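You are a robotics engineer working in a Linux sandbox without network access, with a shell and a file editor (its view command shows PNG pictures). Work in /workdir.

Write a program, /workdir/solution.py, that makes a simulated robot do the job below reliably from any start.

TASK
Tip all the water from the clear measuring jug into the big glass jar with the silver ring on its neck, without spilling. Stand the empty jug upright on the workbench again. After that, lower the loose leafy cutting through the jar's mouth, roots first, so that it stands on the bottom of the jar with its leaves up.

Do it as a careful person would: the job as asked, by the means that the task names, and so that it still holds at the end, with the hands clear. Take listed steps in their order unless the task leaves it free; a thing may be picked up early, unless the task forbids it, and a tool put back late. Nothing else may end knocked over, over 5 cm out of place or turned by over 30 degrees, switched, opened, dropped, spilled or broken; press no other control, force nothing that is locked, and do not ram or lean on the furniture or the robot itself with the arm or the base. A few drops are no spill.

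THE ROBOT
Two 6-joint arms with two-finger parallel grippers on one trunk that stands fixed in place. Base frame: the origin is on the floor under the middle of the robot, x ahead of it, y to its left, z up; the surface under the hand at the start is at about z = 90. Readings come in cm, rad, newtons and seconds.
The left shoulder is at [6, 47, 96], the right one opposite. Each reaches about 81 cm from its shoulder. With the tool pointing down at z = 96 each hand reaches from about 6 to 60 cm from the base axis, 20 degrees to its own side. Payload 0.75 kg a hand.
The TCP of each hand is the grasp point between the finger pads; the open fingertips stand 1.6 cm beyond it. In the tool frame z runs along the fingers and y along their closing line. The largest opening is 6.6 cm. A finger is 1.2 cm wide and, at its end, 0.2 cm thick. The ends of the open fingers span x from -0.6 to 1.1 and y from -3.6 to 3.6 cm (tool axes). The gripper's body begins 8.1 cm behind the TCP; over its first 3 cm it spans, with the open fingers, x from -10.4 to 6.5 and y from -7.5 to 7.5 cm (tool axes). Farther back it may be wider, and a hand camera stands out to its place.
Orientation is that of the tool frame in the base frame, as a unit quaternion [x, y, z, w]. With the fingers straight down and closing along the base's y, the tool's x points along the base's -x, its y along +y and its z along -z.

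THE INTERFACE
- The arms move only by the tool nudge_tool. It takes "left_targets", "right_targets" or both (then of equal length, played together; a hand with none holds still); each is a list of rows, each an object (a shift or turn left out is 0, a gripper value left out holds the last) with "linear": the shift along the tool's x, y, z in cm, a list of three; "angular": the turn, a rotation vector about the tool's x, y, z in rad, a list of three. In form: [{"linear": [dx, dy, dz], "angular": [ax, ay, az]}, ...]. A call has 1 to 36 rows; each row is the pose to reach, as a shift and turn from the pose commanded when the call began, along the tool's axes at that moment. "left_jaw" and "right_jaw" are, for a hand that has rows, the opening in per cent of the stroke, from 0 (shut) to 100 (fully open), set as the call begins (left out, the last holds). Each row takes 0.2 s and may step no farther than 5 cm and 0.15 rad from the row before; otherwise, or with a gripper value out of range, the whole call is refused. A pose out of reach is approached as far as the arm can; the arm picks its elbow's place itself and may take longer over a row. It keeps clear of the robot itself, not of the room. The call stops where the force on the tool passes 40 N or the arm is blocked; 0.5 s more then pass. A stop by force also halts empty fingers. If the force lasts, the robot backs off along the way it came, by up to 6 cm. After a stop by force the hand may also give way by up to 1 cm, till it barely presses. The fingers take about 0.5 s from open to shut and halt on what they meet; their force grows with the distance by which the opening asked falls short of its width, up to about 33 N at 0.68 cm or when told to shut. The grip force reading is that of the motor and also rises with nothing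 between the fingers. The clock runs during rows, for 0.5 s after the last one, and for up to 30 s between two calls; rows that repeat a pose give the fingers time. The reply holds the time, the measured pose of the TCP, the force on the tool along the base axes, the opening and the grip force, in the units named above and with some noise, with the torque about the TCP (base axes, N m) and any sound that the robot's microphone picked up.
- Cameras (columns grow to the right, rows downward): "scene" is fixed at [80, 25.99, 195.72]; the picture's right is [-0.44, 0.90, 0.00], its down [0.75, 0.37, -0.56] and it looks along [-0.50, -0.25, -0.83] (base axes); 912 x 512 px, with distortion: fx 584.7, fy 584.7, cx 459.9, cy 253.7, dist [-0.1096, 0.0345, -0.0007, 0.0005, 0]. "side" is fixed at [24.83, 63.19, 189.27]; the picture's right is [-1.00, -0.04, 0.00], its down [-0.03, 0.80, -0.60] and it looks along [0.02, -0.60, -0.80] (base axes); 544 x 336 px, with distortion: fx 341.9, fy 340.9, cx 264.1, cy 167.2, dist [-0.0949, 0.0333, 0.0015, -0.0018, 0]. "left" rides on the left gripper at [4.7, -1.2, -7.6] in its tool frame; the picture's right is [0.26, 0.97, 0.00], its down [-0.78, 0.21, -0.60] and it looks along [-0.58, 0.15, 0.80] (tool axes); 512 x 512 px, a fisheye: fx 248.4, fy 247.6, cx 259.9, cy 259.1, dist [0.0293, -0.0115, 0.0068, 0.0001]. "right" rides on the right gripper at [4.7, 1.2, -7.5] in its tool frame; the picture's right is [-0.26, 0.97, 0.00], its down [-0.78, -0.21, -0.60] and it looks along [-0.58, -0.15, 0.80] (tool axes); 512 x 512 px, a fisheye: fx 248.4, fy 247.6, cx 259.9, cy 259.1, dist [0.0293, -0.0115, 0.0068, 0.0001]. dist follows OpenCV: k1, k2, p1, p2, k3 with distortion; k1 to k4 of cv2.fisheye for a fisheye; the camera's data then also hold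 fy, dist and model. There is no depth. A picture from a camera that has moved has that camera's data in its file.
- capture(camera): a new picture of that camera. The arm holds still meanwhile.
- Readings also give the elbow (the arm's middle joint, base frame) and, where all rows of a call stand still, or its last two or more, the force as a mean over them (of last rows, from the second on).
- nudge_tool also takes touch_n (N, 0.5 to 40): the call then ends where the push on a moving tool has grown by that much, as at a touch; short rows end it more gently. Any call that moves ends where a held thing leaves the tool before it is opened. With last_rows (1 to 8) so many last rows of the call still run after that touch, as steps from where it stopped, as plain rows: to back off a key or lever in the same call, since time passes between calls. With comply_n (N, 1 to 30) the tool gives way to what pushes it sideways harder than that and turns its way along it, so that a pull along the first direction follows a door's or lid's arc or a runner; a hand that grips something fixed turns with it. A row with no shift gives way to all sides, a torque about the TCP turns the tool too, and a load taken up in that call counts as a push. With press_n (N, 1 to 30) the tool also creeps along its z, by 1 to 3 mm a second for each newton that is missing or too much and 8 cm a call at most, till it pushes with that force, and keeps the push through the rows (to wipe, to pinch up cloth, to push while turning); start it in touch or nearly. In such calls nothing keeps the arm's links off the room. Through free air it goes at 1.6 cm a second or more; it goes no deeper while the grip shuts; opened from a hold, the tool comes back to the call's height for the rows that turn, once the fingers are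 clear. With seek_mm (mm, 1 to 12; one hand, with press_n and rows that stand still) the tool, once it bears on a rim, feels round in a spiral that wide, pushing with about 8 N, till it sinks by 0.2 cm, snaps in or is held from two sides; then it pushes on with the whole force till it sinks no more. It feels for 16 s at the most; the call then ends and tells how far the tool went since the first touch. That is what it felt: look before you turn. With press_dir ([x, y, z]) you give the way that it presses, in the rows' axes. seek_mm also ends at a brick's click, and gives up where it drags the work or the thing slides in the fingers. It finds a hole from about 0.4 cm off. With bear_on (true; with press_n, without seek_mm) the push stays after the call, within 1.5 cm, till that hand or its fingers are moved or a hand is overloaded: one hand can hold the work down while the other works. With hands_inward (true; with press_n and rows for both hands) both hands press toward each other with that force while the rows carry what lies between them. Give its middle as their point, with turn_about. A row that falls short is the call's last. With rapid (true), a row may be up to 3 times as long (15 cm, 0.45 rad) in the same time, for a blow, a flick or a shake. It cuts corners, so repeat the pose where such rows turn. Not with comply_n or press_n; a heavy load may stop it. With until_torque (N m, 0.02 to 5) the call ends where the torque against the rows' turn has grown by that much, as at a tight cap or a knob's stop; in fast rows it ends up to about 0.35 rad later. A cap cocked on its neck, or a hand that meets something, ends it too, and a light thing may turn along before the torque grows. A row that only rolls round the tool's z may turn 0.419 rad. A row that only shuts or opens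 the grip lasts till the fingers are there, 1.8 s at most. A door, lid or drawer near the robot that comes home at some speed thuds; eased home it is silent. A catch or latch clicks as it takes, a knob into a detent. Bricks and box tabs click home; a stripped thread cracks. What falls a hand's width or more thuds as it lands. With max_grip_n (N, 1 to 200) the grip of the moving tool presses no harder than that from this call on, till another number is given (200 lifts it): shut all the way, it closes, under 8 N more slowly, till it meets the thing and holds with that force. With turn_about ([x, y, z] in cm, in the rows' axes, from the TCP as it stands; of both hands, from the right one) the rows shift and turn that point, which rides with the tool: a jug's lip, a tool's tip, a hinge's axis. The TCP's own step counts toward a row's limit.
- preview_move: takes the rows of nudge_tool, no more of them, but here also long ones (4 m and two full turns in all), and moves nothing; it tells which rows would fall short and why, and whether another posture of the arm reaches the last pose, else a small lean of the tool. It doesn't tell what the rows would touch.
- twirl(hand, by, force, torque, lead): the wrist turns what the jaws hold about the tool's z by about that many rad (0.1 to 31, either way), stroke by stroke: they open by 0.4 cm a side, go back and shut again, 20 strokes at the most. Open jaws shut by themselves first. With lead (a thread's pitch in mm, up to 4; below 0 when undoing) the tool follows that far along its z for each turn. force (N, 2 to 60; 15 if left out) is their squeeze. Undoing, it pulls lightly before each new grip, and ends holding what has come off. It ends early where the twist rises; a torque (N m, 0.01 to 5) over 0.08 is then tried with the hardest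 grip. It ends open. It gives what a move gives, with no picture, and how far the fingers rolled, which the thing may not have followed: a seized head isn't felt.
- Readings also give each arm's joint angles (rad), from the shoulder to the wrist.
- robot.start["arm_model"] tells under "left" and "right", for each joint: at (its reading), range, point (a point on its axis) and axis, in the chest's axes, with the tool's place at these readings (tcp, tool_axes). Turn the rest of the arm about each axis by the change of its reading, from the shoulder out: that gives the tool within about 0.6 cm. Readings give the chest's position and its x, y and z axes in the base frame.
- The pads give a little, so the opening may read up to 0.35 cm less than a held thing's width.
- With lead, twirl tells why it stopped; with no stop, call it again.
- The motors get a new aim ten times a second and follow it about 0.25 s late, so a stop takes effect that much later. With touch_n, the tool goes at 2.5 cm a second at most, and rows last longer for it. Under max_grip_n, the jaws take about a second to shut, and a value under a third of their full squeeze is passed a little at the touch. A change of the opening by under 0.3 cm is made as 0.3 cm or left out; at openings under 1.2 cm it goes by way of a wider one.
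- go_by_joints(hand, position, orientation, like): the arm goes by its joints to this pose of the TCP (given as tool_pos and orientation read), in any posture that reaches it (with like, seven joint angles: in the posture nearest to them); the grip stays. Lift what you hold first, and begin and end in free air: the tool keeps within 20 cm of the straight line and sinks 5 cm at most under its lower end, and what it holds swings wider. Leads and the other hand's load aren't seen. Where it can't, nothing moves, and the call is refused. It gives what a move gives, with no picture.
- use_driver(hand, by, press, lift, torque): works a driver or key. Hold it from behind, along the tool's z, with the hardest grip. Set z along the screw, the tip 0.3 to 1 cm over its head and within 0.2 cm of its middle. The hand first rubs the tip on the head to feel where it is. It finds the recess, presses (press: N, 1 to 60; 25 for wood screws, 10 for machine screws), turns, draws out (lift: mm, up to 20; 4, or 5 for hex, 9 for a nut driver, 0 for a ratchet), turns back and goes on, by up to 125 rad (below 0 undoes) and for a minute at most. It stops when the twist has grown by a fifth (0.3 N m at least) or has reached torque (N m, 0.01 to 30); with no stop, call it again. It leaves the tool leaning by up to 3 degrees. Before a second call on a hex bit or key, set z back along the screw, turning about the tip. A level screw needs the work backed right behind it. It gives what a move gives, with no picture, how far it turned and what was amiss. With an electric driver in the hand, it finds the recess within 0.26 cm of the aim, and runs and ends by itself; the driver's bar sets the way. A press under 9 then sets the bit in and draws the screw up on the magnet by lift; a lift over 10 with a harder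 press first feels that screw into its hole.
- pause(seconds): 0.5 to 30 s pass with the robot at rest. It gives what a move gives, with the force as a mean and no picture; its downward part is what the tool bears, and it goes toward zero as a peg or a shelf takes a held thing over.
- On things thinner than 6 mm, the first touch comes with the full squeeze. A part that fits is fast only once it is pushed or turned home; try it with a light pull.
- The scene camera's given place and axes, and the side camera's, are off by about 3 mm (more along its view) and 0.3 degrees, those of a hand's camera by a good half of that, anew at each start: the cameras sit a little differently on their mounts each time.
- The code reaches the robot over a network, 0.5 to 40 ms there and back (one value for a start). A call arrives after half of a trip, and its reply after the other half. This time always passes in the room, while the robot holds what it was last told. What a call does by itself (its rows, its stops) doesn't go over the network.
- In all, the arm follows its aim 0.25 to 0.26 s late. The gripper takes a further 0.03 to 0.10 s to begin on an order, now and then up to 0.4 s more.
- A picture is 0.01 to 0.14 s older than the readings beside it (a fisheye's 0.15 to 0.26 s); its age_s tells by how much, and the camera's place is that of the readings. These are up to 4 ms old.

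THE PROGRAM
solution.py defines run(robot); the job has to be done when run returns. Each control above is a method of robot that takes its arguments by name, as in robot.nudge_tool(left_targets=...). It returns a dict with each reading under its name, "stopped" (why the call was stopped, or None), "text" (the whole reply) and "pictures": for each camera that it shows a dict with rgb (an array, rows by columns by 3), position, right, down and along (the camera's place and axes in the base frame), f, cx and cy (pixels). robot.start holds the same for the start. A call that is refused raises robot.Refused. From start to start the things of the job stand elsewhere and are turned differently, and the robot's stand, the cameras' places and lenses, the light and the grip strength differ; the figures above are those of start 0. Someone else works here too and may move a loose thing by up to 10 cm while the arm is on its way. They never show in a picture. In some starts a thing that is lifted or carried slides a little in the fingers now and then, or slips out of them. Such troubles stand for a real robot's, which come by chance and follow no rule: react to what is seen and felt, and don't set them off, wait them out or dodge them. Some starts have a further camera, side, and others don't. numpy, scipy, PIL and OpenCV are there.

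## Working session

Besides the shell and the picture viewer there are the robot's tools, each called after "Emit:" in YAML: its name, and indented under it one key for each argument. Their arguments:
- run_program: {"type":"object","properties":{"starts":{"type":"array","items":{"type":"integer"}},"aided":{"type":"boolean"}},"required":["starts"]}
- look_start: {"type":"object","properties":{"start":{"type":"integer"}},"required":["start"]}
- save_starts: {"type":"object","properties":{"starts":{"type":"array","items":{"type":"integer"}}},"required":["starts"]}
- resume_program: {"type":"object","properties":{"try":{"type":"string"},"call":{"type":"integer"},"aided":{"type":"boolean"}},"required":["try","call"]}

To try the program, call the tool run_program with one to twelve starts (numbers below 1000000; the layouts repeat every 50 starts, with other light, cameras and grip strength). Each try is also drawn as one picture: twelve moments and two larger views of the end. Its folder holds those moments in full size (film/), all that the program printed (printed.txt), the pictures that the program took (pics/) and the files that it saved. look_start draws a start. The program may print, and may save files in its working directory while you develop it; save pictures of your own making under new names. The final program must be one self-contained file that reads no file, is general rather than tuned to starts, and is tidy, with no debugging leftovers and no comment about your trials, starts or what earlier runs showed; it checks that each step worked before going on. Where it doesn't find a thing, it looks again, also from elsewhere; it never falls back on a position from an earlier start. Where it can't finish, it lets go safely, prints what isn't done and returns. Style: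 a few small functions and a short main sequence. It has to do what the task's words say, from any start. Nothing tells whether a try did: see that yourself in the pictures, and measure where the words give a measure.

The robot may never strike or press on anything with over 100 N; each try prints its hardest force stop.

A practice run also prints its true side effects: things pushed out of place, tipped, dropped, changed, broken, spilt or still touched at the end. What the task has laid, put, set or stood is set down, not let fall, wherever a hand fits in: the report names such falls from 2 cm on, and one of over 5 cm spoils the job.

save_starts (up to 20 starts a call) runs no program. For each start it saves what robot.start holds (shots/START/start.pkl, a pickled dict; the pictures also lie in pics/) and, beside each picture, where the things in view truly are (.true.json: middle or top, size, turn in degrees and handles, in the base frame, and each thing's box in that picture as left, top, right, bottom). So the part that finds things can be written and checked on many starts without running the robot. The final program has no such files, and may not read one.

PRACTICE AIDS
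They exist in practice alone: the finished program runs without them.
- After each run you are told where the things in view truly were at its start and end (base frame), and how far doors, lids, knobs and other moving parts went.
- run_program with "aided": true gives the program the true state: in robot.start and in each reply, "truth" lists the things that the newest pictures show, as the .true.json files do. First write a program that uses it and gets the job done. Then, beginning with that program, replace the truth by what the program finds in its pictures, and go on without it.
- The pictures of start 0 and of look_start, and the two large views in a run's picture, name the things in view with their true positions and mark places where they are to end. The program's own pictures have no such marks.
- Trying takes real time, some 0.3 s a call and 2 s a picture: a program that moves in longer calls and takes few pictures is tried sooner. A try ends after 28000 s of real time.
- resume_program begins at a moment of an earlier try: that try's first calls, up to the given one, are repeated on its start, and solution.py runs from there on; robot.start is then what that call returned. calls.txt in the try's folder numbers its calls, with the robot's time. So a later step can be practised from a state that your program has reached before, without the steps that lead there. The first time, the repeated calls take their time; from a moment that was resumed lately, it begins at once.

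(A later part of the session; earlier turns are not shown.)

```bash
cd /workdir; cat src/c_*.py src/d_*.py
```

```text
# ---------------------------------------------------------------- seeing

class Frame:
    """A pose that a fit may correct: parent, pivot, a correction within `doubt`, then offset."""

    def __init__(self, pivot, doubt, parent=None, offset=np.eye(4)):
        self.pivot, self.doubt, self.parent, self.offset = pivot, np.array(doubt), parent, offset
        self.error = np.zeros(6)

    def chain(self):
        return [self] + (self.parent.chain() if self.parent else [])

    def pose(self, errors=None):
        error = errors[self] if errors else self.error
        own = self.pivot @ from_vector(error * self.doubt) @ self.offset
        return self.parent.pose(errors) @ own if self.parent else own


def camera_pose(picture):
    axes = Rotation.from_matrix(np.array([picture[k] for k in ("right", "down", "along")], float).T)
    return from_vector(np.r_[picture["position"], axes.as_rotvec()])


def unhidden(eye, points, balls):
    """Which points no ball hides from the eye."""
    balls = balls[norm(balls[:, :3] - eye, axis=1) > balls[:, 3] + 0.5]
    distance = norm(points - eye, axis=1)[:, None]
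    along = (points - eye) / distance @ (balls[:, :3] - eye).T
    hit = np.sum((balls[:, :3] - eye) ** 2, 1) - along ** 2 < (0.9 * balls[:, 3]) ** 2
    return ~np.any(hit & (along > 0) & (along < distance), 1)


class View:
    """A picture and its camera's frame; `balls` are the robot's parts, which hide what lies behind them."""

    def __init__(self, picture, frame, balls):
        self.frame, self.size = frame, np.array(picture["rgb"].shape[1::-1])
        self.focal = np.array([picture["f"], picture.get("fy", picture["f"])])
        self.centre = np.array([picture["cx"], picture["cy"]])
        self.dist = np.r_[picture.get("dist", []), np.zeros(5)]
        self.fisheye = picture.get("model") == "fisheye"
        self.balls = place_balls(inv(frame.pose()), balls)
        rgb = cv2.GaussianBlur(picture["rgb"].astype(np.float32), (0, 0), 0.8 if self.fisheye else 0.65)
        grey = rgb.mean(2)
        green = (rgb[..., 1] - (rgb[..., 0] + rgb[..., 2]) / 2) / (cv2.blur(grey, (7, 7)) + 25)
        grey = np.log(grey + 15)
        self.maps = {"grey": grey, "green": green, "slope": 2 * np.dstack(np.gradient(grey)[::-1])}

    def pixels(self, points):
        """The pixels of points given in the camera's frame."""
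        k, x, y, z = self.dist, points[..., 0], points[..., 1], points[..., 2]
        if self.fisheye:
            off = np.hypot(x, y) + 1e-9
            angle = np.arctan2(off, z)
            scale = angle * np.polyval([k[3], k[2], k[1], k[0], 1], angle ** 2) / off
            u, v = x * scale, y * scale
        else:
            x, y = x / z, y / z
            r2 = x * x + y * y
            scale = np.polyval([k[4], k[1], k[0], 1], r2)
            u = x * scale + 2 * k[2] * x * y + k[3] * (r2 + 2 * x * x)
            v = y * scale + 2 * k[3] * x * y + k[2] * (r2 + 2 * y * y)
        return np.stack([u, v], -1) * self.focal + self.centre

    def sees(self, points):
        """Which points, given in the camera's frame, lie in the picture and are not hidden."""
        pixel, distance = self.pixels(points), norm(points, axis=-1)
        inside = np.all((pixel > 4) & (pixel < self.size - 5), -1) & (points[:, 2] > 0.52 * distance)
        return inside & unhidden(np.zeros(3), points, self.balls)

    def trace(self, lines, local):
        """Pixels, normals and half widths of lines at poses given in the camera's frame."""
        points = place(local, lines.points)
        pixel = self.pixels(points)
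        step = self.pixels(place(local, lines.ahead)) - pixel
        normal = step[..., ::-1] * [1, -1] / (norm(step, axis=-1, keepdims=True) + 1e-9)
        return pixel, normal, lines.radius * self.focal[0] / norm(points, axis=-1)

    def ridge(self, lines, pixel, normal, width, flanks=(1, -1)):
        """How a band of that half width stands out from both its sides, or an edge of none; 1 is a plain line."""
        def at(offset, channel=lines.channel):
            where = (pixel + normal * offset[..., None]).astype(np.float32)
            return cv2.remap(self.maps[channel], where, None, cv2.INTER_LINEAR, borderMode=cv2.BORDER_REPLICATE)
        if not width.any():
            slope = at(width, "slope").view(np.complex64)[..., 0] * (normal @ [1, -1j])
            return (abs(slope.real) - abs(slope.imag)) / lines.contrast
        middle, flank = (at(0.6 * width) + at(-0.6 * width) + at(0 * width)) / 3, 1.15 * width + 1.7
        return (middle - np.maximum(at(flanks[0] * flank), at(flanks[1] * flank))) / lines.contrast

    def support(self, lines, poses):
        """For each pose, the share of the lines that the picture bears out."""
        parts = np.array_split(inv(self.frame.pose()) @ poses, len(poses) // 3000 + 1)
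        return np.concatenate([np.clip(self.ridge(lines, *self.trace(lines, p)), -0.4, 1).mean(1) for p in parts])


def free_flanks(pixel, normal, width):
    """How many flank widths off, to either side of each band, no other band lies."""
    steps = np.outer([1, -1], [1, 1.6, 2.2, 2.8, 3.4])
    apart = (pixel + (steps[..., None] * (1.15 * width + 1.7))[..., None] * normal)[..., None, :] - pixel
    across = np.sum(apart * normal, -1)
    covered = np.any((abs(across) < width + 1.2) & (np.sum(apart ** 2, -1) - across ** 2 < (1.7 * width) ** 2), -1)
    return np.take_along_axis(steps, covered.argmin(1), 1)


def likeness(thing, view, poses):
    return 0.7 * view.support(thing.lines, poses) + 0.3 * view.support(thing.patches, poses)


def candidates(thing, view):
    """The likeliest poses in one picture of a thing that stands on the bench."""
    xs, ys = np.arange(16, 70, 0.3), np.arange(-60, 60, 0.3)
    spots = standing(*grid(xs, ys))
    shown = view.sees(place(inv(view.frame.pose()), spots[:, :3, 3] + thing.core.points.mean(0)))
    score = np.full(len(spots), -1.0)
    score[shown] = view.support(thing.core, spots[shown])
    score = score.reshape(len(xs), len(ys))
    peaks = np.argwhere(score == ndimage.maximum_filter(score, 9))
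    near, best = np.arange(-0.9, 1, 0.225), []
    for i, j in peaks[np.argsort(-score[tuple(peaks.T)])[:6]]:
        poses = standing(*grid(xs[i] + near, ys[j] + near, thing.yaws))
        like = likeness(thing, view, poses)
        best.append((like.max(), poses[like.argmax()]))
    return [pose for _, pose in sorted(best, key=lambda pair: -pair[0])[:2]]


class Sight:
    """One thing in one view, with the marks where the picture has its lines."""

    def __init__(self, view, thing, frame):
        self.view, self.frame = view, frame
        self.lines = thing.outline(inv(self.local())[:3, 3])
        self.marks, self.support, self.shown = None, 0.0, 0.0

    def local(self, errors=None):
        return inv(self.view.frame.pose(errors)) @ self.frame.pose(errors)

    def slopes(self, frames):
        """The lines' pixels, and how they move with each error of the frames."""
        steps = 1e-3 * np.eye(6 * len(frames) + 1)[:, 1:]
        errors = {frame: frame.error + steps[:, 6 * i:6 * i + 6] for i, frame in enumerate(frames)}
        pixel = self.view.pixels(place(self.local(errors), self.lines.points))
        return pixel[0], np.moveaxis(pixel[1:] - pixel[0], 0, -1) / 1e-3

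    def match(self, frames, spread):
        """Look round the lines for the best match that errors of covariance `spread` allow."""
        points, ahead = place(self.local(), self.lines.points), place(self.local(), self.lines.ahead)
        shown = self.view.sees(points) & (norm(np.cross(ahead, points), axis=1) > 0.07 * norm(points, axis=1))
        self.marks, self.support, self.shown = None, 0.0, shown.mean()
        if shown.sum() < 12:
            return
        pixel, normal, width = (part[shown] for part in self.view.trace(self.lines, self.local()))
        sways = self.slopes(frames)[1][shown] @ np.linalg.cholesky(spread)
        sways = sways @ np.linalg.svd(np.vstack(sways), False)[2][:6].T
        reach = int(np.clip(3 * norm(sways, axis=2).max(), 10, 56))
        offsets = np.transpose(grid(*[np.arange(-reach, reach + 1)] * 2))
        flanks = free_flanks(pixel, normal, width)
        ridges = np.clip(self.view.ridge(self.lines, pixel + offsets[:, None], normal, width, flanks), 0, 1)
        best, chance = best_sway(ridges.reshape(2 * reach + 1, 2 * reach + 1, -1).astype(np.float32), sways)
        near = pixel + sways @ best + np.linspace(-1, 1, 7)[:, None, None] * normal * (1.2 + width[:, None] / 4)
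        profile = self.view.ridge(self.lines, near, normal, width, flanks)
        weight = np.clip(profile.max(0), 0, 1)
        self.support = (weight.mean() - chance) / (1.001 - chance)
        if self.support > 0.5:
            self.marks = shown, near[profile.argmax(0), np.arange(len(pixel))], normal, weight / (1 + width / 4)

    def equations(self, frames):
        """Weighted rows and right-hand sides that pull the lines onto their marks."""
        shown, marks, normal, weight = self.marks
        pixel, slopes = self.slopes(frames)
        miss = np.sum((marks - pixel[shown]) * normal, -1)
        weight = weight / np.sqrt(1 + np.minimum(miss * weight, 4 * np.median(abs(miss)) + 3) ** 2)
        return np.einsum("nik,ni,n->nk", slopes[shown], normal, weight), miss * weight


def best_sway(ridges, sways):
    """The mix of sways that lays the lines on the highest ridges round them, and the score of mere chance."""
    rng, middle, each = np.random.default_rng(0), len(ridges) // 2, np.arange(len(sways))
    size = norm(sways, axis=(0, 1)) / np.sqrt(len(sways))
    tried = 1.3 * rng.standard_normal((int(min(60 * np.prod(1 + size / 1.5), 16000)), len(size)))
    for slack in 3, 2, 1, 0:
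        wide = cv2.dilate(ridges, np.ones((2 * slack + 1, 2 * slack + 1)))
        column, row = np.clip(np.rint(tried @ sways.transpose(1, 2, 0)).astype(int) + middle, 0, 2 * middle)
        top = tried[np.argsort(0.003 * np.sum(tried ** 2, 1) - wide[column, row, each].mean(1))[:60]]
        jitter = np.linspace(0, 1, 40)[:, None, None] * np.minimum(0.7 * slack / size, 0.7)
        tried = np.vstack(top + jitter * rng.standard_normal((40,) + top.shape))
    return top[0], cv2.dilate(ridges, np.ones((2, 2))).mean()


def fit(sights):
    """Correct the frames of cameras and things together, till the things' lines lie on the pictures."""
    frames = list(dict.fromkeys(f for s in sights for f in s.view.frame.chain() + s.frame.chain()))

    def system(chosen):
        parts = [sight.equations(frames) for sight in chosen if sight.marks]
        rows = np.vstack([np.eye(6 * len(frames))] + [rows for rows, _ in parts])
        sides = np.concatenate([-frame.error for frame in frames] + [sides for _, sides in parts])
        return rows.T @ rows, rows.T @ sides

    for sight in sights:
        sight.match(frames, np.eye(6 * len(frames)))
        sight.marks = None
    sights = sorted((s for s in sights if s.support > 0.3), key=lambda s: (1 - s.support) / s.shown)
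    for scale, sight in product((1, 0.3), sights):
        sight.match(frames, scale ** 2 * inv(system([s for s in sights if s is not sight])[0]))
        for _ in range(3):
            for frame, step in zip(frames, np.linalg.solve(*system(sights)).reshape(-1, 6)):
                frame.error = frame.error + step


# ---------------------------------------------------------------- the arm's model

SHOULDER = {"left": np.array([6.0, 47.0, 96.0]), "right": np.array([6.0, -47.0, 96.0])}
JOINT_SIGN = {"left": np.array([-1, 1, 1, -1, 1, -1]), "right": np.ones(6)}
LOWEST = np.array([-3.05, -1.81, 0.035, -2.95, 0.17, -2.95])
HIGHEST = np.array([3.05, 1.22, 3.1, 2.95, 2.2, 2.95])
UPPER_ARM, FOREARM, HAND = np.array([5.96, 0.0, 30.0]), 30.0, 19.97
LEVEL = turn("y", np.pi / 2)
STROKE = 6.6


def links(side, joints):
    """The poses of elbow, wrist and tool."""
    q = np.moveaxis(joints, -1, 0)
    elbow = shift(*SHOULDER[side]) @ turn("z", q[0]) @ turn("y", q[1]) @ shift(*UPPER_ARM) @ turn("y", q[2] - np.pi / 2)
    wrist = elbow @ shift(FOREARM) @ turn("x", q[3]) @ turn("y", q[4])
    return elbow, wrist, wrist @ turn("x", q[5]) @ shift(HAND) @ LEVEL


def solve(side, path):
    """Joints along tool paths (..., n, 4, 4); the wrist always stays bent the same way."""
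    wrist = path[..., :3, 3] - HAND * path[..., :3, 2] - SHOULDER[side]
    upper, offset = norm(UPPER_ARM), np.arctan2(UPPER_ARM[0], UPPER_ARM[2])
    out, distance = norm(wrist[..., :2], axis=-1), norm(wrist, axis=-1)
    fold = np.arccos(np.clip((distance ** 2 - upper ** 2 - FOREARM ** 2) / (2 * upper * FOREARM), -1, 1))
    swing = np.arctan2(wrist[..., 1], wrist[..., 0])
    tip = np.arctan2(out, wrist[..., 2]) - np.arctan2(FOREARM * np.sin(fold), upper + FOREARM * np.cos(fold)) - offset
    rest = turn("y", np.pi / 2 - tip - fold - offset) @ turn("z", -swing) @ path @ inv(LEVEL)
    twist = np.unwrap(np.arctan2(rest[..., 1, 0], -rest[..., 2, 0]))
    roll = np.unwrap(np.arctan2(rest[..., 0, 1], rest[..., 0, 2]))
    return np.stack([swing, tip, fold + offset, twist, np.arccos(np.clip(rest[..., 0, 0], -1, 1)), roll], -1)


def ease_of(joints):
    """How well the arm can work at these joints: 1 with ease, 0 just about, less not at all.

    An arm that is nearly straight is avoided, as its friction then reads as a great force.
    """
    tip, fold = np.exp(1j * joints[..., 1]), np.exp(1j * joints[..., 2])
    wrist = tip * (complex(UPPER_ARM[2], UPPER_ARM[0]) + FOREARM * fold)
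    stops = np.minimum(joints - LOWEST, HIGHEST - joints).min(-1)
    bent = (joints[..., 2] - 0.5) / 0.7
    return np.min([(stops - 0.08) / 0.25, bent * abs(bent), (wrist.imag - 6) / 6], 0)


def gripper_balls(opening):
    y = opening / 2
    fingers = [(x, s * (y + out), z, r) for s in (-1, 1) for x, out, z, r in
               [(0.4, 0.2, 1.0, 0.7), (0.4, 0.7, -0.3, 1.1), (0.3, 1.2, -2, 1.7), (1.4, 1.4, -4.3, 1.7), (-1.3, 1.4, -4.3, 1.6),
                (1.5, 2.6, -5.8, 1.6), (-1.5, 2.6, -5.8, 1.6)]]
    rail = [(0, y, -8.3, 2.5) for y in (-6, -3, 0, 3, 6)]
    cameras = [(5, 0, -7.8, 2.0), (-5, 0, -12, 2.0), (-8.5, 0, -11.5, 3.2)]
    return np.array(fingers + rail + cameras + [(-1, 0, -12, 3.0), (0, 0, -16, 3.5), (0, 0, -20, 3.6)])


def place_balls(pose, balls):
    centres = place(pose, balls[:, :3])
    return np.concatenate([centres, np.broadcast_to(balls[:, 3:], centres.shape[:-1] + (1,))], -1)


def arm_balls(side, joints, tool_balls):
    """The balls of forearm and tool."""
    elbow, _, tool = links(side, joints)
    forearm = np.array([(x, 0, 0, 3.6) for x in range(0, 30, 5)])
    return np.concatenate([place_balls(elbow, forearm), place_balls(tool, tool_balls)], -2)


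def shoulder_balls(side, joints):
    """The balls of the arm's foot and upper arm."""
    turret = shift(*SHOULDER[side]) @ turn("z", joints[..., 0])
    foot = place_balls(turret, np.array([(0, 0, -2, 7.5), (0, 0, -9, 10.0)]))
    upper = place_balls(turret @ turn("y", joints[..., 1]), np.array([(0, 0, z, 3.8) for z in range(8, 31, 5)]))
    return np.concatenate([foot, upper], -2)


def gap(balls, others):
    """The least distance between balls (..., n, 4) and others (..., m, 4)."""
    squares = (np.sum(balls[..., :, None, :3] ** 2, -1) + np.sum(others[..., None, :, :3] ** 2, -1)
               - 2 * balls[..., :3] @ np.swapaxes(others[..., :3], -1, -2))
    return np.min(np.sqrt(np.maximum(squares, 0)) - balls[..., :, None, 3] - others[..., None, :, 3], axis=(-1, -2))
```

```bash
cd /workdir; cat src/e_*.py src/f_*.py src/g_*.py
```

```text
# ---------------------------------------------------------------- moving

FAST, CAREFUL, SLOW = (3.5, 0.12), (1.6, 0.06), (0.6, 0.03)


def timed(side, path, pace):
    """Rows along a path that start and end gently; `pace` is the most cm and rad in a row.

    The straighter the arm, the more slowly its elbow moves.
    """
    steps, fold = to_vector(inv(path[:-1]) @ path[1:]), solve(side, path)[:, 2]
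    elbow = abs(np.diff(fold)) / np.clip(np.minimum(fold[:-1], fold[1:]) - 0.65, 0.15, 1) / FAST[1]
    cost = np.max([norm(steps[:, :3], axis=1) / pace[0], norm(steps[:, 3:], axis=1) / pace[1], elbow], 0)
    spent = np.r_[0, np.cumsum(cost + 1e-6)]
    count = int(spent[-1]) + 3
    speed = np.minimum(np.minimum(np.arange(count) + 1, count - np.arange(count)), 3)
    index = np.interp(spent[-1] * np.cumsum(speed) / speed.sum(), spent, np.arange(len(path)))
    first = np.minimum(index.astype(int), len(steps) - 1)
    return path[first] @ from_vector(steps[first] * (index - first)[:, None])


class Arm:
    """One arm. `bias` leads from the tool's reading to its true pose, `hold` from there to what it holds."""

    def __init__(self, robot, side):
        self.robot, self.side = robot, side
        self.note(robot.start)
        self.command, self.bias = self.reading, np.eye(4)
        self.mount = inv(self.reading) @ camera_pose(robot.start["pictures"][side])
        self.held, self.hold, self.trail = None, None, []
        self.gape, self.slipped, self.haste = 3.1, False, 1.0

    def note(self, reply):
        rotation = Rotation.from_quat(reply[self.side + "_orientation"]).as_rotvec()
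        self.reading = from_vector(np.r_[reply[self.side + "_tool_pos"], rotation])
        self.joints = np.delete(reply[self.side + "_joint angles"], 2) * JOINT_SIGN[self.side]
        self.opening = reply[self.side + "_grip_width"]

    @property
    def pose(self):
        return self.reading @ self.bias

    def balls(self):
        tool = place_balls(self.bias, gripper_balls(self.opening))
        return np.vstack([arm_balls(self.side, self.joints, tool), shoulder_balls(self.side, self.joints)])

    def send(self, poses, **options):
        """One call through commanded poses."""
        rows = [{"linear": v[:3].tolist(), "angular": v[3:].tolist()} for v in to_vector(inv(self.command) @ poses)]
        reply = self.robot.nudge_tool(**{self.side + "_targets": rows}, **options)
        self.note(reply)
        self.command = self.reading if reply["stopped"] else poses[-1]
        if reply["stopped"]:
            self.slipped = "left the tool" in reply["stopped"]
            self.haste = self.haste if self.slipped else 0.5
            raise Trouble(f"the {self.side} arm was stopped: {reply['stopped']}")

    def play(self, commands, pace):
        rows = timed(self.side, np.concatenate([[self.command], commands]), self.haste * np.array(pace))
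        for part in np.array_split(rows, (len(rows) - 1) // min(36, int(2.8 / pace[1])) + 1):
            self.send(part)

    def follow(self, path, pace=CAREFUL):
        """Take the true tool through poses, keeping the lead that the command has on the reading."""
        path = np.reshape(path, (-1, 4, 4)) @ inv(self.bias)
        path[:, :3, 3] += self.command[:3, 3] - self.reading[:3, 3]
        path[:, :3, :3] = self.command[:3, :3] @ self.reading[:3, :3].T @ path[:, :3, :3]
        self.play(path, pace)

    def settle(self, target, within=0.2):
        for _ in range(5):
            miss = to_vector(inv(self.pose) @ target)
            if norm(miss[:3]) < within and norm(miss[3:]) < 4 * within * DEG:
                break
            self.follow(target, SLOW)

    def swing(self, stops):
        """Go straight from one set of joint angles to the next."""
        joints = np.vstack([np.linspace(a, b, 25)[1:] for a, b in zip([self.joints, *stops], stops)])
        self.play(links(self.side, joints)[2], FAST)

    def jaws(self, opening):
        self.send(np.array([self.command] * 5), **{self.side + "_jaw": 100 * opening / STROKE})


# ---------------------------------------------------------------- what is where

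FIXED_DOUBT = [0.25] * 3 + [0.2 * DEG] * 3
HAND_DOUBT = [0.4] * 3 + [2.2 * DEG, 2.2 * DEG, 3.5 * DEG]
MOUNT_DOUBT = [0.05] * 3 + [0.1 * DEG] * 3
STANDING_DOUBT = [0.8, 0.8, 0.1, 0.2 * DEG, 0.2 * DEG, 5 * DEG]
GUESS_DOUBT = [1.8, 1.8, 0.1, 0.2 * DEG, 0.2 * DEG, 6 * DEG]
HOLD_DOUBT = [0.3, 0.15, 0.3] + [3 * DEG] * 3


class Look:
    """Things fitted to a set of pictures, from where they are believed to be or from a guess."""

    def __init__(self, scene, pictures, things, guess=None):
        self.scene, self.frames = scene, {}
        self.hands = {side: Frame(arm.reading @ from_vector(0.7 * to_vector(arm.bias)) @ shift(z=-10), HAND_DOUBT, offset=shift(z=10))
                      for side, arm in scene.arms.items()}
        balls = np.vstack([arm.balls() for arm in scene.arms.values()])
        self.views = {name: View(picture, self.camera(name, picture), balls) for name, picture in pictures.items()}
        for thing in things:
            arm = scene.holder(thing)
            if guess is not None and thing is things[-1]:
                self.frames[thing] = Frame(guess, GUESS_DOUBT)
            elif arm:
                self.frames[thing] = Frame(np.eye(4), HOLD_DOUBT, self.hands[arm.side], arm.hold)
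            else:
                self.frames[thing] = Frame(scene.places[thing], STANDING_DOUBT)
        self.sights = {(thing, name): Sight(view, thing, self.frames[thing])
                       for thing in things for name, view in self.views.items()}
        fit(list(self.sights.values()))

    def camera(self, name, picture):
        if name in self.hands:
            return Frame(self.scene.arms[name].mount, MOUNT_DOUBT, self.hands[name])
        return Frame(camera_pose(picture), FIXED_DOUBT)

    def cameras(self, thing):
        """The cameras that bear the thing out."""
        return [name for name in self.views if self.sights[thing, name].marks]

    def evidence(self, thing):
        pose = self.frames[thing].pose()[None]
        return sum(self.sights[thing, name].shown * (likeness(thing, self.views[name], pose)[0] + self.sights[thing, name].support)
                   for name in self.cameras(thing))

    def keep(self):
        used = {frame for s in self.sights.values() if s.marks for frame in {*s.view.frame.chain()} ^ {*s.frame.chain()}}
        for side, arm in self.scene.arms.items():
            if self.hands[side] in used:
                arm.bias = inv(arm.reading) @ self.hands[side].pose()
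        for thing, frame in self.frames.items():
            if frame.parent:
                self.scene.holder(thing).hold = inv(frame.parent.pose()) @ frame.pose()
            else:
                self.scene.places[thing] = upright(frame.pose())
        return self


class Scene:
    """The two arms and where the things are believed to be."""

    def __init__(self, robot):
        self.robot = robot
        self.arms = {side: Arm(robot, side) for side in SHOULDER}
        self.eye = np.array(robot.start["pictures"]["scene"]["position"])
        self.places, self.tried = {}, []

    def where(self, thing):
        holder = self.holder(thing)
        return holder.pose @ holder.hold if holder else self.places[thing]

    def holder(self, thing):
        return next((arm for arm in self.arms.values() if arm.held is thing), None)

    def other(self, arm):
        return next(other for other in self.arms.values() if other is not arm)

    def travel(self, arm, goal):
        if np.max(abs(goal - arm.joints)) > 0.06:
            arm.swing(route(Room(self, arm.side), arm.joints, goal, arm.opening))

    def capture(self):
        reply = self.robot.pause(seconds=0.5)
        for arm in self.arms.values():
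            arm.note(reply)
        return {name: self.robot.capture(camera=name)["pictures"][name] for name in ("scene", *self.arms)}

    def look(self, thing):
        """Measure the thing and the jar afresh; gives the cameras that see the thing."""
        pictures = self.capture()
        look = Look(self, pictures, [JAR, thing]).keep()
        if not look.cameras(JAR) and any(look.sights[JAR, name].shown > 0.7 for name in pictures):
            if not self.find(pictures, JAR):
                raise Trouble("the jar is not where it was")
        return look.cameras(thing)

    def find(self, pictures, thing):
        """Search the pictures for a standing thing; it counts as found where two cameras agree."""
        things = [JAR, thing] if JAR in self.places and thing is not JAR else [thing]
        guesses = [pose for view in Look(self, pictures, []).views.values() for pose in candidates(thing, view)]
        guesses += [self.places[thing]] if thing in self.places else []
        best = max((Look(self, pictures, things, guess) for guess in guesses), key=lambda look: look.evidence(thing))
        return len(best.cameras(thing)) > 1 and best.evidence(thing) > 1.2 and best.keep()
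# ---------------------------------------------------------------- planning

APPROACH, LIFT = 7.0, 6.0
Plan = namedtuple("Plan", "score arm grasp way joints")
NO_PLAN = Plan(0, None, None, None, None)


class Room:
    """What one arm has to keep clear of. Behind the things the bench may be cluttered."""

    def __init__(self, scene, side, but=None):
        self.side = side
        self.balls = np.vstack([arm.balls() for arm in scene.arms.values() if arm.side != side]
                               + [place_balls(scene.where(thing), thing.balls) for thing in scene.places if thing is not but])
        self.back = max([pose[0, 3] for pose in scene.places.values()], default=35)

    def around(self, balls):
        x, z, radius = balls[..., 0], balls[..., 2], balls[..., 3]
        floor = BENCH + np.clip(x + radius - self.back - 7, 0.5, 11)
        walls = np.min([z - radius - floor, self.back + 22 - x - radius, 160 - z - radius], 0).min(-1)
        return np.minimum(gap(balls, self.balls), walls)

    def clearance(self, joints, opening):
        balls = arm_balls(self.side, joints, gripper_balls(opening))
        return np.minimum(self.around(balls), gap(balls[..., 6:, :], shoulder_balls(self.side, joints)))


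def route(room, start, goal, opening):
    """Joints to pass on a short, clear way; close to its ends, less room will do."""
    rng, share = np.random.default_rng(0), np.linspace(0, 1, 14)[:, None]
    ends = np.array([start, goal])
    tips, least = links(room.side, ends)[2][:, :3, 3], room.clearance(ends, opening) - 0.3
    for wanted, spread in (5, 0), (5, 0.2), (5, 0.4), (5, 0.7), (3.5, 0.4), (3.5, 0.7), (2, 0.4), (2, 0.7):
        vias = start + np.array([[1 / 3], [2 / 3]]) * (goal - start)
        if spread:
            vias = ends + rng.uniform(0, 0.5, (150, 2, 1)) * (ends[::-1] - ends) + rng.normal(0, spread, (150, 2, 6))
        stops = np.insert(np.clip(vias, LOWEST + 0.1, HIGHEST - 0.1).reshape(-1, 2, 6), [0, 2], ends, 1)
        joints = stops[:, :-1, None] + share * np.diff(stops, axis=1)[:, :, None]
        from_ends = norm(links(room.side, joints)[2][..., None, :3, 3] - tips, axis=-1)
        needed = np.minimum((least + 0.2 * from_ends).min(-1), wanted)
        clear = np.all((room.clearance(joints, opening) >= needed) & (ease_of(joints) >= min(*ease_of(ends), 0)), (1, 2))
        if clear.any():
            stops = min(stops[clear], key=lambda s: norm(np.diff(s, axis=0), axis=1).sum())
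            return stops[1:] if spread else stops[-1:]
    raise Trouble(f"no clear way for the {room.side} arm")


def best_plan(scene, thing, grasps, ways, free):
    """The best arm, grasp and way for the thing; grasps and ways are given as (cost, poses).

    The thing itself has to be clear of the room in the slice `free` of its way. Grasps that were tried cost more.
    """
    holder, best = scene.holder(thing), NO_PLAN
    grasps = [(0, inv(holder.hold))] if holder else grasps
    cost = np.add.outer([cost for cost, _ in ways],
                        [cost + 0.5 * sum(grasp is tried for tried in scene.tried) for cost, grasp in grasps])
    tools = np.array([way for _, way in ways])[:, None] @ np.array([grasp for _, grasp in grasps])[:, None]
    tools = np.concatenate([tools[:, :, :1] @ shift(z=0 if holder else -APPROACH), tools], 2)
    for arm in [holder] if holder else scene.arms.values():
        room, joints = Room(scene, arm.side, but=thing), solve(arm.side, tools)
        bound = np.minimum(ease_of(joints).min(-1) + (0.2 if holder else 0), 1) * np.exp(-cost)
        for w, g in zip(*np.unravel_index(np.argsort(-bound, None)[:600], bound.shape)):
            if bound[w, g] <= best.score:
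                break
            load = place_balls(ways[w][1], thing.balls)
            clear = min(room.clearance(joints[w, g], 3.0).min(), room.around(load[free]).min(initial=9) + 1,
                        gap(load, shoulder_balls(arm.side, joints[w, g, 1:])).min())
            score = bound[w, g] * min((clear - (-0.5 if holder else 0.5)) / 2, 1)
            if score > best.score:
                best = Plan(score, arm, grasps[g][1], ways[w][1], joints[w, g])
    return best


def aimed(point, azimuth, dip):
    """The tool at a point, pointing along `azimuth` and down by `dip`, with its camera below the fingers."""
    return shift(*point) @ turn("z", azimuth) @ turn("y", np.pi / 2 + dip)


def handle_grasps():
    """The fingers come from one side, slanted downward, and pinch the flat of the handle's upright bar."""
    return [(abs(dip - 28) / 100, aimed((9.5, -0.6 * way, min(9.7, 10.9 - dip / 24)), way * np.pi / 2, dip * DEG))
            for dip, way in product(range(5, 56, 10), (1, -1))]


def top_grasps():
    """The fingers come from above and pinch the top of the handle: enough to slide the jug, not to lift it."""
    return [(abs(dip - 90) / 100, aimed((9.1, 0, 12.4), np.pi, dip * DEG) @ turn("z", roll))
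            for dip, roll in product(range(45, 121, 15), (0, np.pi))]


def pouring(jar, bearing, tilt):
    """The jug tipped by `tilt` with its lip over the jar's mouth and its body toward `bearing`."""
    back = np.interp(tilt / DEG, [10, 40, 52], [9.0, 2.8, 1.1])
    above = np.interp(tilt / DEG, [10, 40, 52, 62, 75], [3.5, 4.2, 3.7, 2.9, 2.3])
    return (standing(*jar[:2, 3], bearing) @ shift(back, 0, JAR_HEIGHT + above)
            @ turn("y", -tilt) @ shift(*-LIP))


def carrying(jug, jar, bearing, twist):
    """The jug's way from the bench round the jar to where tipping begins, as it turns by `twist`."""
    end = pouring(jar, bearing, 10 * DEG)
    polar = [complex(*(pose[:2, 3] - jar[:2, 3])) for pose in (jug, end)]
    share = np.linspace(0, 1, POUR.carry - 1)
    spot = polar[0] * (polar[1] / polar[0]) ** share
    height = np.interp(share, [0, 1], [BENCH + LIFT, end[2, 3]])
    across = (shift(jar[0, 3] + spot.real, jar[1, 3] + spot.imag, height)
              @ turn("z", heading(jug) + share * twist) @ turn("y", -10 * DEG * share))
    return np.concatenate([[jug], across])


def pour_ways(jug, jar):
    tilts = np.linspace(20, 102, 9) * DEG
    return [(abs(twist) / 15, np.concatenate([carrying(jug, jar, heading(jug) + twist, twist),
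                                              pouring(jar, heading(jug) + twist, tilts)]))
            for twist in np.arange(-280, 281, 8) * DEG]


def stem_grasps():
    """The fingers pinch the upright stem below its leaf or, for more reach, the bare stem that bends over."""
    upright = [(abs(dip - 22) / 100 + abs(off) / 400, aimed((-0.1, -0.55, 21.0), (201 + off) * DEG, dip * DEG))
               for off, dip in product(range(-90, 91, 15), (2, 12, 22, 32))]
    return upright + [(1.0, aimed((-9.0, -2.65, 20.4), 9 * DEG, dip * DEG)) for dip in (-10, 5, 20, 35, 50)]


def over_jar(jar, yaw, height):
    """The cutting upright on the jar's axis, with its roots so high above the bench."""
    return standing(*jar[:2, 3], yaw) @ shift(z=height)


def plant_ways(cutting, jar):
    share = np.linspace(0, 1, PLANT.carry - 1)
    spots = cutting[:2, 3] + share[:, None] * (jar[:2, 3] - cutting[:2, 3])
    heights = np.interp(-norm(spots - jar[:2, 3], axis=1), [-16, -10], [LIFT, JAR_HEIGHT + 2.2])
    return [(abs(twist) / 15, np.concatenate([
        [cutting], standing(*spots.T, heading(cutting) + share * twist) @ shift(z=heights),
        over_jar(jar, heading(cutting) + twist, np.linspace(JAR_HEIGHT, JAR_FLOOR, 5))]))
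        for twist in np.arange(-200, 201, 10) * DEG]


# A way reaches the jar after `carry` poses. At pose `key`, the other hand's camera has to see the points `watched`.
Job = namedtuple("Job", "thing grasps loose_grasps ways carry key watched")
POUR = Job(JUG, handle_grasps(), top_grasps(), pour_ways, 14, 18, JUG.lines.points)
PLANT = Job(CUTTING, stem_grasps(), stem_grasps(), plant_ways, 11, 10, np.vstack([curve(stem[:4], 0.6) for stem in STEMS]))


def job_plan(scene, job, start=None):
    ways = job.ways(scene.where(job.thing) if start is None else start, scene.places[JAR])
    return best_plan(scene, job.thing, job.grasps, ways, slice(1, job.carry))


def shifting_ways(scene, job, least):
    """Ways to turn the thing on the bench, and to draw it a little aside, till its job scores over `least`."""
    start, others = scene.places[job.thing], np.vstack([place_balls(pose, thing.balls) for thing, pose in scene.places.items()
                                                        if thing is not job.thing])
    share, ways = np.linspace(0, 1, 10), []
    for aside, twist in product((0, 5, -5, 10, -10), np.array([-130, -90, -60, -35, 0, 35, 60, 90, 130]) * DEG):
        way = shift(0, aside * share, 0.2 * (share > 0)) @ start @ turn("z", twist * share)
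        gaps = gap(place_balls(way, job.thing.balls), others)
        score = job_plan(scene, job, way[-1]).score if gaps.min() >= min(gaps[0], 1.5) else 0
        if score > least:
            ways.append((abs(aside) / 12 + abs(twist) / 3 - np.log(score), way))
    return ways


def lookout(scene, arm, points, hiding, busy):
    """Joints from which this hand's camera sees the points past `hiding` balls, and keeps off `busy` balls."""
    room, target = Room(scene, arm.side), (points.min(0) + points.max(0)) / 2
    room.balls = np.vstack([room.balls, busy.reshape(-1, 4)])
    azimuth, dip, distance, roll, off = grid(np.arange(0, 360, 15) * DEG, np.array([25, 38, 50, 62]) * DEG,
                                             [26, 33, 41], [0, np.pi], np.array([5, 18, 40]) * DEG)
    tools = aimed(target, azimuth, dip) @ shift(z=-distance) @ turn("z", roll) @ turn("y", off) @ shift(*-arm.mount[:3, 3])
    eyes, joints = tools @ arm.mount, solve(arm.side, tools[:, None])[:, 0]
    crossing = norm(np.cross((eyes[:, :3, 3] - target) / distance[:, None], scene.eye - target), axis=1) / norm(scene.eye - target)
    cost = distance / 40 + off / 3 + abs(dip - 50 * DEG) + (1 - crossing)
    best, bound = (0, arm.joints), np.minimum(ease_of(joints), 1) * np.exp(-cost)
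    for i in np.argsort(-bound):
        if bound[i] <= best[0]:
            break
        balls, local = arm_balls(arm.side, joints[i], gripper_balls(STROKE)), place(inv(eyes[i]), points)
        seen = np.mean(unhidden(eyes[i, :3, 3], points, np.vstack([balls, hiding])) & (local[:, 2] > 0.6 * norm(local, axis=1)))
        score = bound[i] * min((room.clearance(joints[i], STROKE) - 2.5) / 2, 1)
        score *= seen ** 3 * (0.1 + unhidden(scene.eye, points, balls).mean()) / 1.1
        if score > best[0]:
            best = score, joints[i]
    return best[1]
```

```bash
cd /workdir; cat src/h_*.py; cat dev/h.py; cat mk.sh
```

```text
# ---------------------------------------------------------------- the steps

RAISED = np.array([0, -0.5, 1.38, 0, 1.9, 0])
SURVEYS = np.array([[0.5, -0.58, 1.47, 0, 1.88, -1.0], [0.65, -0.15, 1.1, 0.2, 1.93, -0.6],
                    [1.3, -0.2, 0.98, -0.3, 1.93, 0.6]])


def park(scene, posture=SURVEYS[0]):
    for arm in scene.arms.values():
        scene.travel(arm, posture * JOINT_SIGN[arm.side])


def survey(scene, things):
    """Look over the bench, from one posture after another, till the things are found."""
    for posture in SURVEYS:
        park(scene, posture)
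        pictures = scene.capture()
        things = [thing for thing in things if not scene.find(pictures, thing)]
        if not things:
            return park(scene)
    raise Trouble(f"the {things[0].name} is not to be found")


def differs(pose, other, by):
    change = to_vector(inv(pose) @ other)
    return norm(change[:3]) > by or norm(change[3:]) > 7 * by * DEG


def off_axis(scene, thing):
    return norm((scene.where(thing) - scene.places[JAR])[:2, 3])


def grip(scene, thing, plan):
    """Close in on the thing by the hand's own camera, and shut the fingers on it."""
    arm = plan.arm
    scene.tried.append(plan.grasp)
    arm.gape = 4.2 if thing is JUG and plan.grasp[2, 3] > 11 else 3.1
    arm.jaws(arm.gape)
    scene.travel(arm, plan.joints[0])
    for distance in 3.7, 2.8, -0.3:
        if arm.side not in scene.look(thing) or differs(scene.places[thing], plan.way[0], 2.2):
            raise Trouble(f"the {thing.name} is not where it was")
        target = scene.places[thing] @ plan.grasp @ shift(z=-distance)
        arm.follow(target)
        arm.settle(target, 0.3)
    arm.jaws(0)
    if arm.opening < thing.thickness:
        raise Trouble(f"the fingers missed the {thing.name}")
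    arm.held, arm.hold, arm.trail = thing, inv(arm.pose) @ scene.places[thing], [scene.places[thing]]


def carry(arm, poses, pace=CAREFUL):
    """Take the held thing through poses, and remember the way."""
    arm.trail += list(np.reshape(poses, (-1, 4, 4)))
    arm.follow(poses @ inv(arm.hold), pace)


def watch(scene, arm, closely=False):
    """Measure the held thing and the jar afresh; gives whether the jar stands where it stood."""
    jar, cameras = scene.places[JAR], scene.look(arm.held)
    if arm.opening < arm.held.thickness or not cameras or (closely and cameras == [arm.side]):
        raise Trouble(f"the {arm.held.name} is not seen in the fingers")
    return not differs(scene.places[JAR], jar, 2)


def watch_at_jar(scene, arm, closely):
    if not watch(scene, arm, closely):
        raise Trouble("the jar has moved")


def release(scene, arm):
    if arm.held:
        scene.places[arm.held] = upright(scene.where(arm.held))
    arm.held, arm.slipped, start = None, False, arm.pose
    arm.jaws(arm.gape)
    for distance in 1.5, 3.5, APPROACH:
        arm.follow(start @ shift(z=-distance))


def set_down(scene, arm, spot):
    """Lower the held thing till it bears on the spot, let go and draw back."""
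    arm.follow(shift(z=2) @ spot @ inv(arm.hold))
    with suppress(Trouble):
        scene.look(arm.held)
    arm.settle(shift(z=1) @ spot @ inv(arm.hold), 0.3)
    for _ in range(3):
        if scene.where(arm.held)[2, 3] > spot[2, 3] + 0.2:
            arm.follow(shift(z=-0.7) @ spot @ inv(arm.hold), SLOW)
    release(scene, arm)


def put_back(scene, arm):
    """Take the held thing back, a little above the way it came, and stand it down."""
    trail = np.array(arm.trail)
    away = norm(to_vector(inv(scene.where(arm.held)) @ trail) * [1, 1, 1, 10, 10, 10], axis=1)
    back = shift(z=1.5) @ trail[1:away.argmin()][::-1] @ inv(arm.hold)
    for first in range(0, len(back), 6):
        arm.follow(back[first:first + 6])
    set_down(scene, arm, trail[0])


def turn_round(scene, job, score):
    """Slide and turn the thing on the bench, if that gives its job a much better score."""
    ways = shifting_ways(scene, job, 3 * score)
    plan = best_plan(scene, job.thing, job.loose_grasps, ways, slice(0)) if ways else NO_PLAN
    if plan.score:
        grip(scene, job.thing, plan)
        for poses in np.array_split(plan.way[1:], 3):
            carry(plan.arm, poses, (1.0, 0.06))
        release(scene, plan.arm)
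        survey(scene, [job.thing])


def post_lookout(scene, job, plan):
    """Bring the free hand's camera to where it sees the work at the jar."""
    other = scene.other(plan.arm)
    points = np.vstack([place(scene.places[JAR], JAR.lines.points), place(plan.way[job.key], job.watched)])
    working = arm_balls(plan.arm.side, plan.joints[1:], gripper_balls(1))
    busy = np.concatenate([working, place_balls(plan.way, job.thing.balls)], 1)
    other.jaws(STROKE)
    scene.travel(other, lookout(scene, other, points, working[job.key], busy))


def fetch(scene, job):
    """Lift the thing and bring it to the jar; gives the arm and the heading that the thing has there."""
    plan = job_plan(scene, job)
    if plan.score < 0.06:
        turn_round(scene, job, plan.score)
        plan = job_plan(scene, job)
    if not plan.score:
        raise Trouble(f"the {job.thing.name} is out of reach")
    arm = plan.arm
    grip(scene, job.thing, plan)
    carry(arm, plan.way[1])
    arm.settle(plan.way[1] @ inv(arm.hold), 1.5)
    watch(scene, arm)
    for _ in range(3):
        plan = job_plan(scene, job)
        if not plan.score:
            break
        post_lookout(scene, job, plan)
        for leg in np.array_split(plan.way[2:job.carry], 2):
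            if not watch(scene, arm):
                break
            carry(arm, leg)
        else:
            if watch(scene, arm):
                return arm, heading(plan.way[job.carry])
    raise Trouble(f"there is no way to bring the {job.thing.name} to the jar")


def pour(scene):
    survey(scene, [JAR, JUG, CUTTING])
    arm, bearing = fetch(scene, POUR)
    for tilt in range(14, 103, 4):
        carry(arm, pouring(scene.places[JAR], bearing, tilt * DEG), (0.4, 0.012) if tilt > 50 else (0.9, 0.04))
        if tilt in (22, 34, 46, 58, 70, 82, 102):
            watch_at_jar(scene, arm, closely=tilt == 34)
    scene.robot.pause(seconds=3)
    if lean(scene.where(JUG)) < 93 * DEG:
        raise Trouble("the jug does not tip far enough")


def stand_jug(scene):
    if scene.holder(JUG):
        put_back(scene, scene.holder(JUG))
    park(scene)
    if not scene.look(JUG):
        survey(scene, [JUG])


def pass_mouth(scene, arm, yaw):
    """Centre the roots over the jar's mouth, and lower them through it."""
    for within in np.linspace(0.3, 0.7, 6):
        arm.settle(over_jar(scene.places[JAR], yaw, JAR_HEIGHT + 1.4) @ inv(arm.hold))
        watch_at_jar(scene, arm, closely=True)
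        if off_axis(scene, CUTTING) < within:
            for height in JAR_HEIGHT + 0.2, JAR_HEIGHT - 0.8, JAR_HEIGHT - 1.8, JAR_HEIGHT - 3.3:
                arm.follow(over_jar(scene.places[JAR], yaw, height) @ inv(arm.hold), SLOW)
            watch_at_jar(scene, arm, closely=False)
            if scene.where(CUTTING)[2, 3] < BENCH + JAR_HEIGHT - 1.6:
                return
    raise Trouble("the roots do not pass the jar's mouth")


def plant(scene):
    survey(scene, [JAR, CUTTING])
    if off_axis(scene, CUTTING) < 3:
        return
    arm, yaw = fetch(scene, PLANT)
    pass_mouth(scene, arm, yaw)
    arm.trail = [over_jar(scene.places[JAR], yaw, JAR_FLOOR)]
    arm.follow(over_jar(scene.places[JAR], yaw, 7) @ inv(arm.hold))
    watch_at_jar(scene, arm, closely=False)
    set_down(scene, arm, over_jar(scene.places[JAR], yaw, JAR_FLOOR))
    seen = scene.look(CUTTING)
    park(scene)
    if not seen or off_axis(scene, CUTTING) > 3:
        raise Trouble("the cutting is not seen standing in the jar")


def lost(scene, arm):
    """Whether the thing has left the fingers."""
    if arm.slipped or arm.opening < arm.held.thickness:
        return True
    return arm.held is CUTTING and not scene.look(CUTTING) and scene.find(scene.capture(), CUTTING)


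def let_go(scene):
    """Stand down whatever is held, see where the things are now, and draw back the hands."""
    for arm in scene.arms.values():
        if arm.held and not lost(scene, arm):
            put_back(scene, arm)
        elif arm.opening < arm.gape - 1:
            release(scene, arm)
    pictures = scene.capture()
    for thing in list(scene.places):
        scene.find(pictures, thing)
    park(scene)


def succeeds(step, scene):
    try:
        step(scene)
    except (Trouble, scene.robot.Refused) as trouble:
        print(f"{step.__name__.replace('_', ' ')}: {trouble}")
        return False
    return True


def attempt(step, scene):
    """Do a step; after a trouble, let go and begin it anew."""
    for _ in range(4):
        if succeeds(step, scene):
            return True
        if not any(succeeds(let_go, scene) for _ in range(3)):
            break
    return False


def raise_hands(scene):
    park(scene, RAISED)


def run(robot):
    scene, steps = Scene(robot), [raise_hands, pour, stand_jug, plant]
    while steps and attempt(steps[0], scene):
        steps.pop(0)
    if steps:
        print("Not done:", ", ".join(step.__name__.replace("_", " ") for step in steps))


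# ---- debugging harness
import pickle, time, inspect
np.set_printoptions(precision=2, suppress=True, linewidth=220)
NAMES = {JUG: 'measuring jug', JAR: 'big mason jar', CUTTING: 'pothos cutting'}
OFF = {JUG: (-1.5, 0, 0), JAR: (0, 0, 0), CUTTING: (4.5, 2, 0)}
MID = {JUG: 7.22, JAR: 8.7, CUTTING: 13.9}
def tpose(T, th, prior=None):
    t = T[NAMES[th]]
    if prior is None: return standing(t['centre'][0], t['centre'][1], 0 if th is JAR else t['yaw'] * DEG) @ shift(*OFF[th]) @ shift(z=t['foot_top_z'][0] - 90)
    c = -np.array(OFF[th], float) + [0, 0, MID[th]]
    def res(v):
        p = prior @ from_vector(v); r = list((place(p, c[None])[0] - t['centre']) / .03) + [(lean(p) / DEG - t['tilt']) / .5] + list(v[3:] / DEG / [1.0 if th is JUG else 5, 5, 5])
        if t['tilt'] < 60 and th is not JAR: r.append(wrap(heading(p) - t['yaw'] * DEG) / DEG / .5)
        if th is JUG: r += list((place(p, np.array([[9.6, 0, 8.0]]))[0] - t['handles'][0]) / .05)
        return r
    return prior @ from_vector(least_squares(res, np.full(6, 1e-3)).x)
def vec(p): v = to_vector(p); return np.r_[v[:3], v[3:] / DEG]
def sup(sights): return ' '.join(f'{t.name[:3]}/{c[0]}:{s.support:.2f}*{s.shown:.1f}' for (t, c), s in sights.items() if s.shown > .05)
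def stack(): return '>'.join(f.function for f in inspect.stack()[::-1] if f.function in ('pour', 'plant', 'stand_jug', 'fetch', 'grip', 'set_down', 'survey', 'let_go', 'turn_round'))
def say(*a): print(*a, file=open('log.txt', 'a'))
class Spy:
    def __init__(s, robot):
        s.r = robot; s.start = robot.start; s.Refused = robot.Refused; s.T = {}; s.n = 0; s.t = 0; s.see(robot.start); s.shots = {c: 0 for c in robot.start['pictures']}; s.snaps = []; s.log = []
    def see(s, r):
        for t in r.get('truth', []):
            if t['name'] in NAMES.values():
                old = s.T.get(t['name']); s.T[t['name']] = t
                if old and norm(np.subtract(old['centre'], t['centre'])) > .25 and not (SC and SC[0].holder({v: k for k, v in NAMES.items()}[t['name']])): say('  !! moved', s.n, t['name'], old['centre'], old['yaw'], '->', t['centre'], t['yaw'], 'tilt', t['tilt'])
        s.t = r.get('t', s.t)
    def __getattr__(s, k):
        def f(**a):
            s.n += 1; r = getattr(s.r, k)(**a); s.see(r)
            for c, p in r.get('pictures', {}).items():
                s.shots[c] = s.shots.get(c, 0) + 1; p['id'] = (c, s.shots[c]); p['box'] = {t['name']: t.get('box') for t in r.get('truth', []) if t['name'] in NAMES.values()}
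            s.log.append((k, a, {x: y for x, y in r.items() if x not in ('pictures', 'truth', 'text')}))
            extra = [l for l in r['text'].split('\n') if not l.startswith(('left_', 'right_', 't:', 'chest', 'left joints allow', 'right joints allow', 'taken', 'stops so far'))]
            if extra: say('  !! call', s.n, k, stack(), extra)
            return r
        return f
SC = []; _capture, _keep, _run, _init, _plan = Scene.capture, Look.keep, run, Scene.__init__, best_plan
def init(sc, robot): _init(sc, robot); SC.append(sc)
def capture(sc):
    P = _capture(sc); s = sc.robot
    s.snaps.append(dict(tag=stack(), n=s.n, pics={c: p['id'] for c, p in P.items()}, box={c: p['box'] for c, p in P.items()}, T=dict(s.T), places={t.name: p for t, p in sc.places.items()},
        arms={k: dict({f: getattr(a, f) for f in ('reading', 'joints', 'opening', 'bias', 'hold', 'mount', 'command')}, held=a.held and a.held.name) for k, a in sc.arms.items()}))
    pickle.dump(s.snaps, open('snaps.pkl', 'wb')); pickle.dump(s.log, open('log.pkl', 'wb'))
    return P
def keep(look):
    sc = look.scene; s = sc.robot; th = list(look.frames)[-1]; arm = look.frames[th].parent and sc.holder(th); before = sc.where(th) if arm else None
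    cheat = CHEAT and th is not CUTTING
    if not cheat: _keep(look)
    est = look.frames[th].pose(); txt = f'{len(s.snaps) - 1} n{s.n} t{s.t:.0f} {stack()} {sup(look.sights)} ev {look.evidence(th):.1f}'
    if NAMES[th] in s.T and NAMES[JAR] in s.T:
        jar, tj = look.frames[JAR].pose()[:3, 3], tpose(s.T, JAR)[:3, 3]
        if arm:
            tr = tpose(s.T, th, before if th is JUG else est); pt = (LIP if th is JUG else np.zeros(3))[None]; rel = place(tr, pt)[0] - tj
            txt += f' | tilt {lean(tr) / DEG:.0f} true {rel} err {place(est, pt)[0] - jar - rel} was {place(before, pt)[0] - sc.places[JAR][:3, 3] - rel} rot {vec(inv(tr) @ est)[3:].round()} w {arm.opening}'
        else: txt += f' | err {vec(inv(tpose(s.T, th)) @ est)[[0, 1, 2, 5]]} jar {(jar - tj)[:2]}'
    txt += ' b ' + ' '.join(str(vec(inv(a.reading) @ look.hands[k].pose()).round(1)) for k, a in sc.arms.items() if look.hands[k].error.any() and (not arm or a is arm))
    say(txt)
    if cheat:
        for t in look.frames:
            if not sc.holder(t): sc.places[t] = tpose(s.T, t)
    return look
def best_plan(*a):
    p = _plan(*a)
    if 'shifting_ways' not in [f.function for f in inspect.stack()]: say('  plan', a[1].name, round(float(p.score), 2), p.score and (p.arm.side, p.grasp[:3, 3], round(-np.arcsin(p.grasp[2, 2]) / DEG), round(heading(p.way[-1] @ turn('y', lean(p.way[-1]))) / DEG)))
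    return p
Scene.__init__, Scene.capture, Look.keep = init, capture, keep
if CHEAT:
    _cameras = Look.cameras
    Look.cameras = lambda look, th: list(look.views) if th is not CUTTING and 'find' not in [f.function for f in inspect.stack()] else _cameras(look, th)
def run(robot):
    t = time.time(); spy = Spy(robot); _run(spy); say('end', spy.n, 't', spy.t, 'real', round(time.time() - t), [(t['centre'], t['yaw'], t['tilt']) for t in spy.T.values()])
#!/bin/bash
# mk.sh [0|1|final]
cd /workdir
if [ "$1" = final ]; then cat src/*.py > solution.py; else (cat src/*.py; echo "CHEAT=$1"; cat dev/h.py) > solution.py; fi
python -m py_compile solution.py && wc -l solution.py
```

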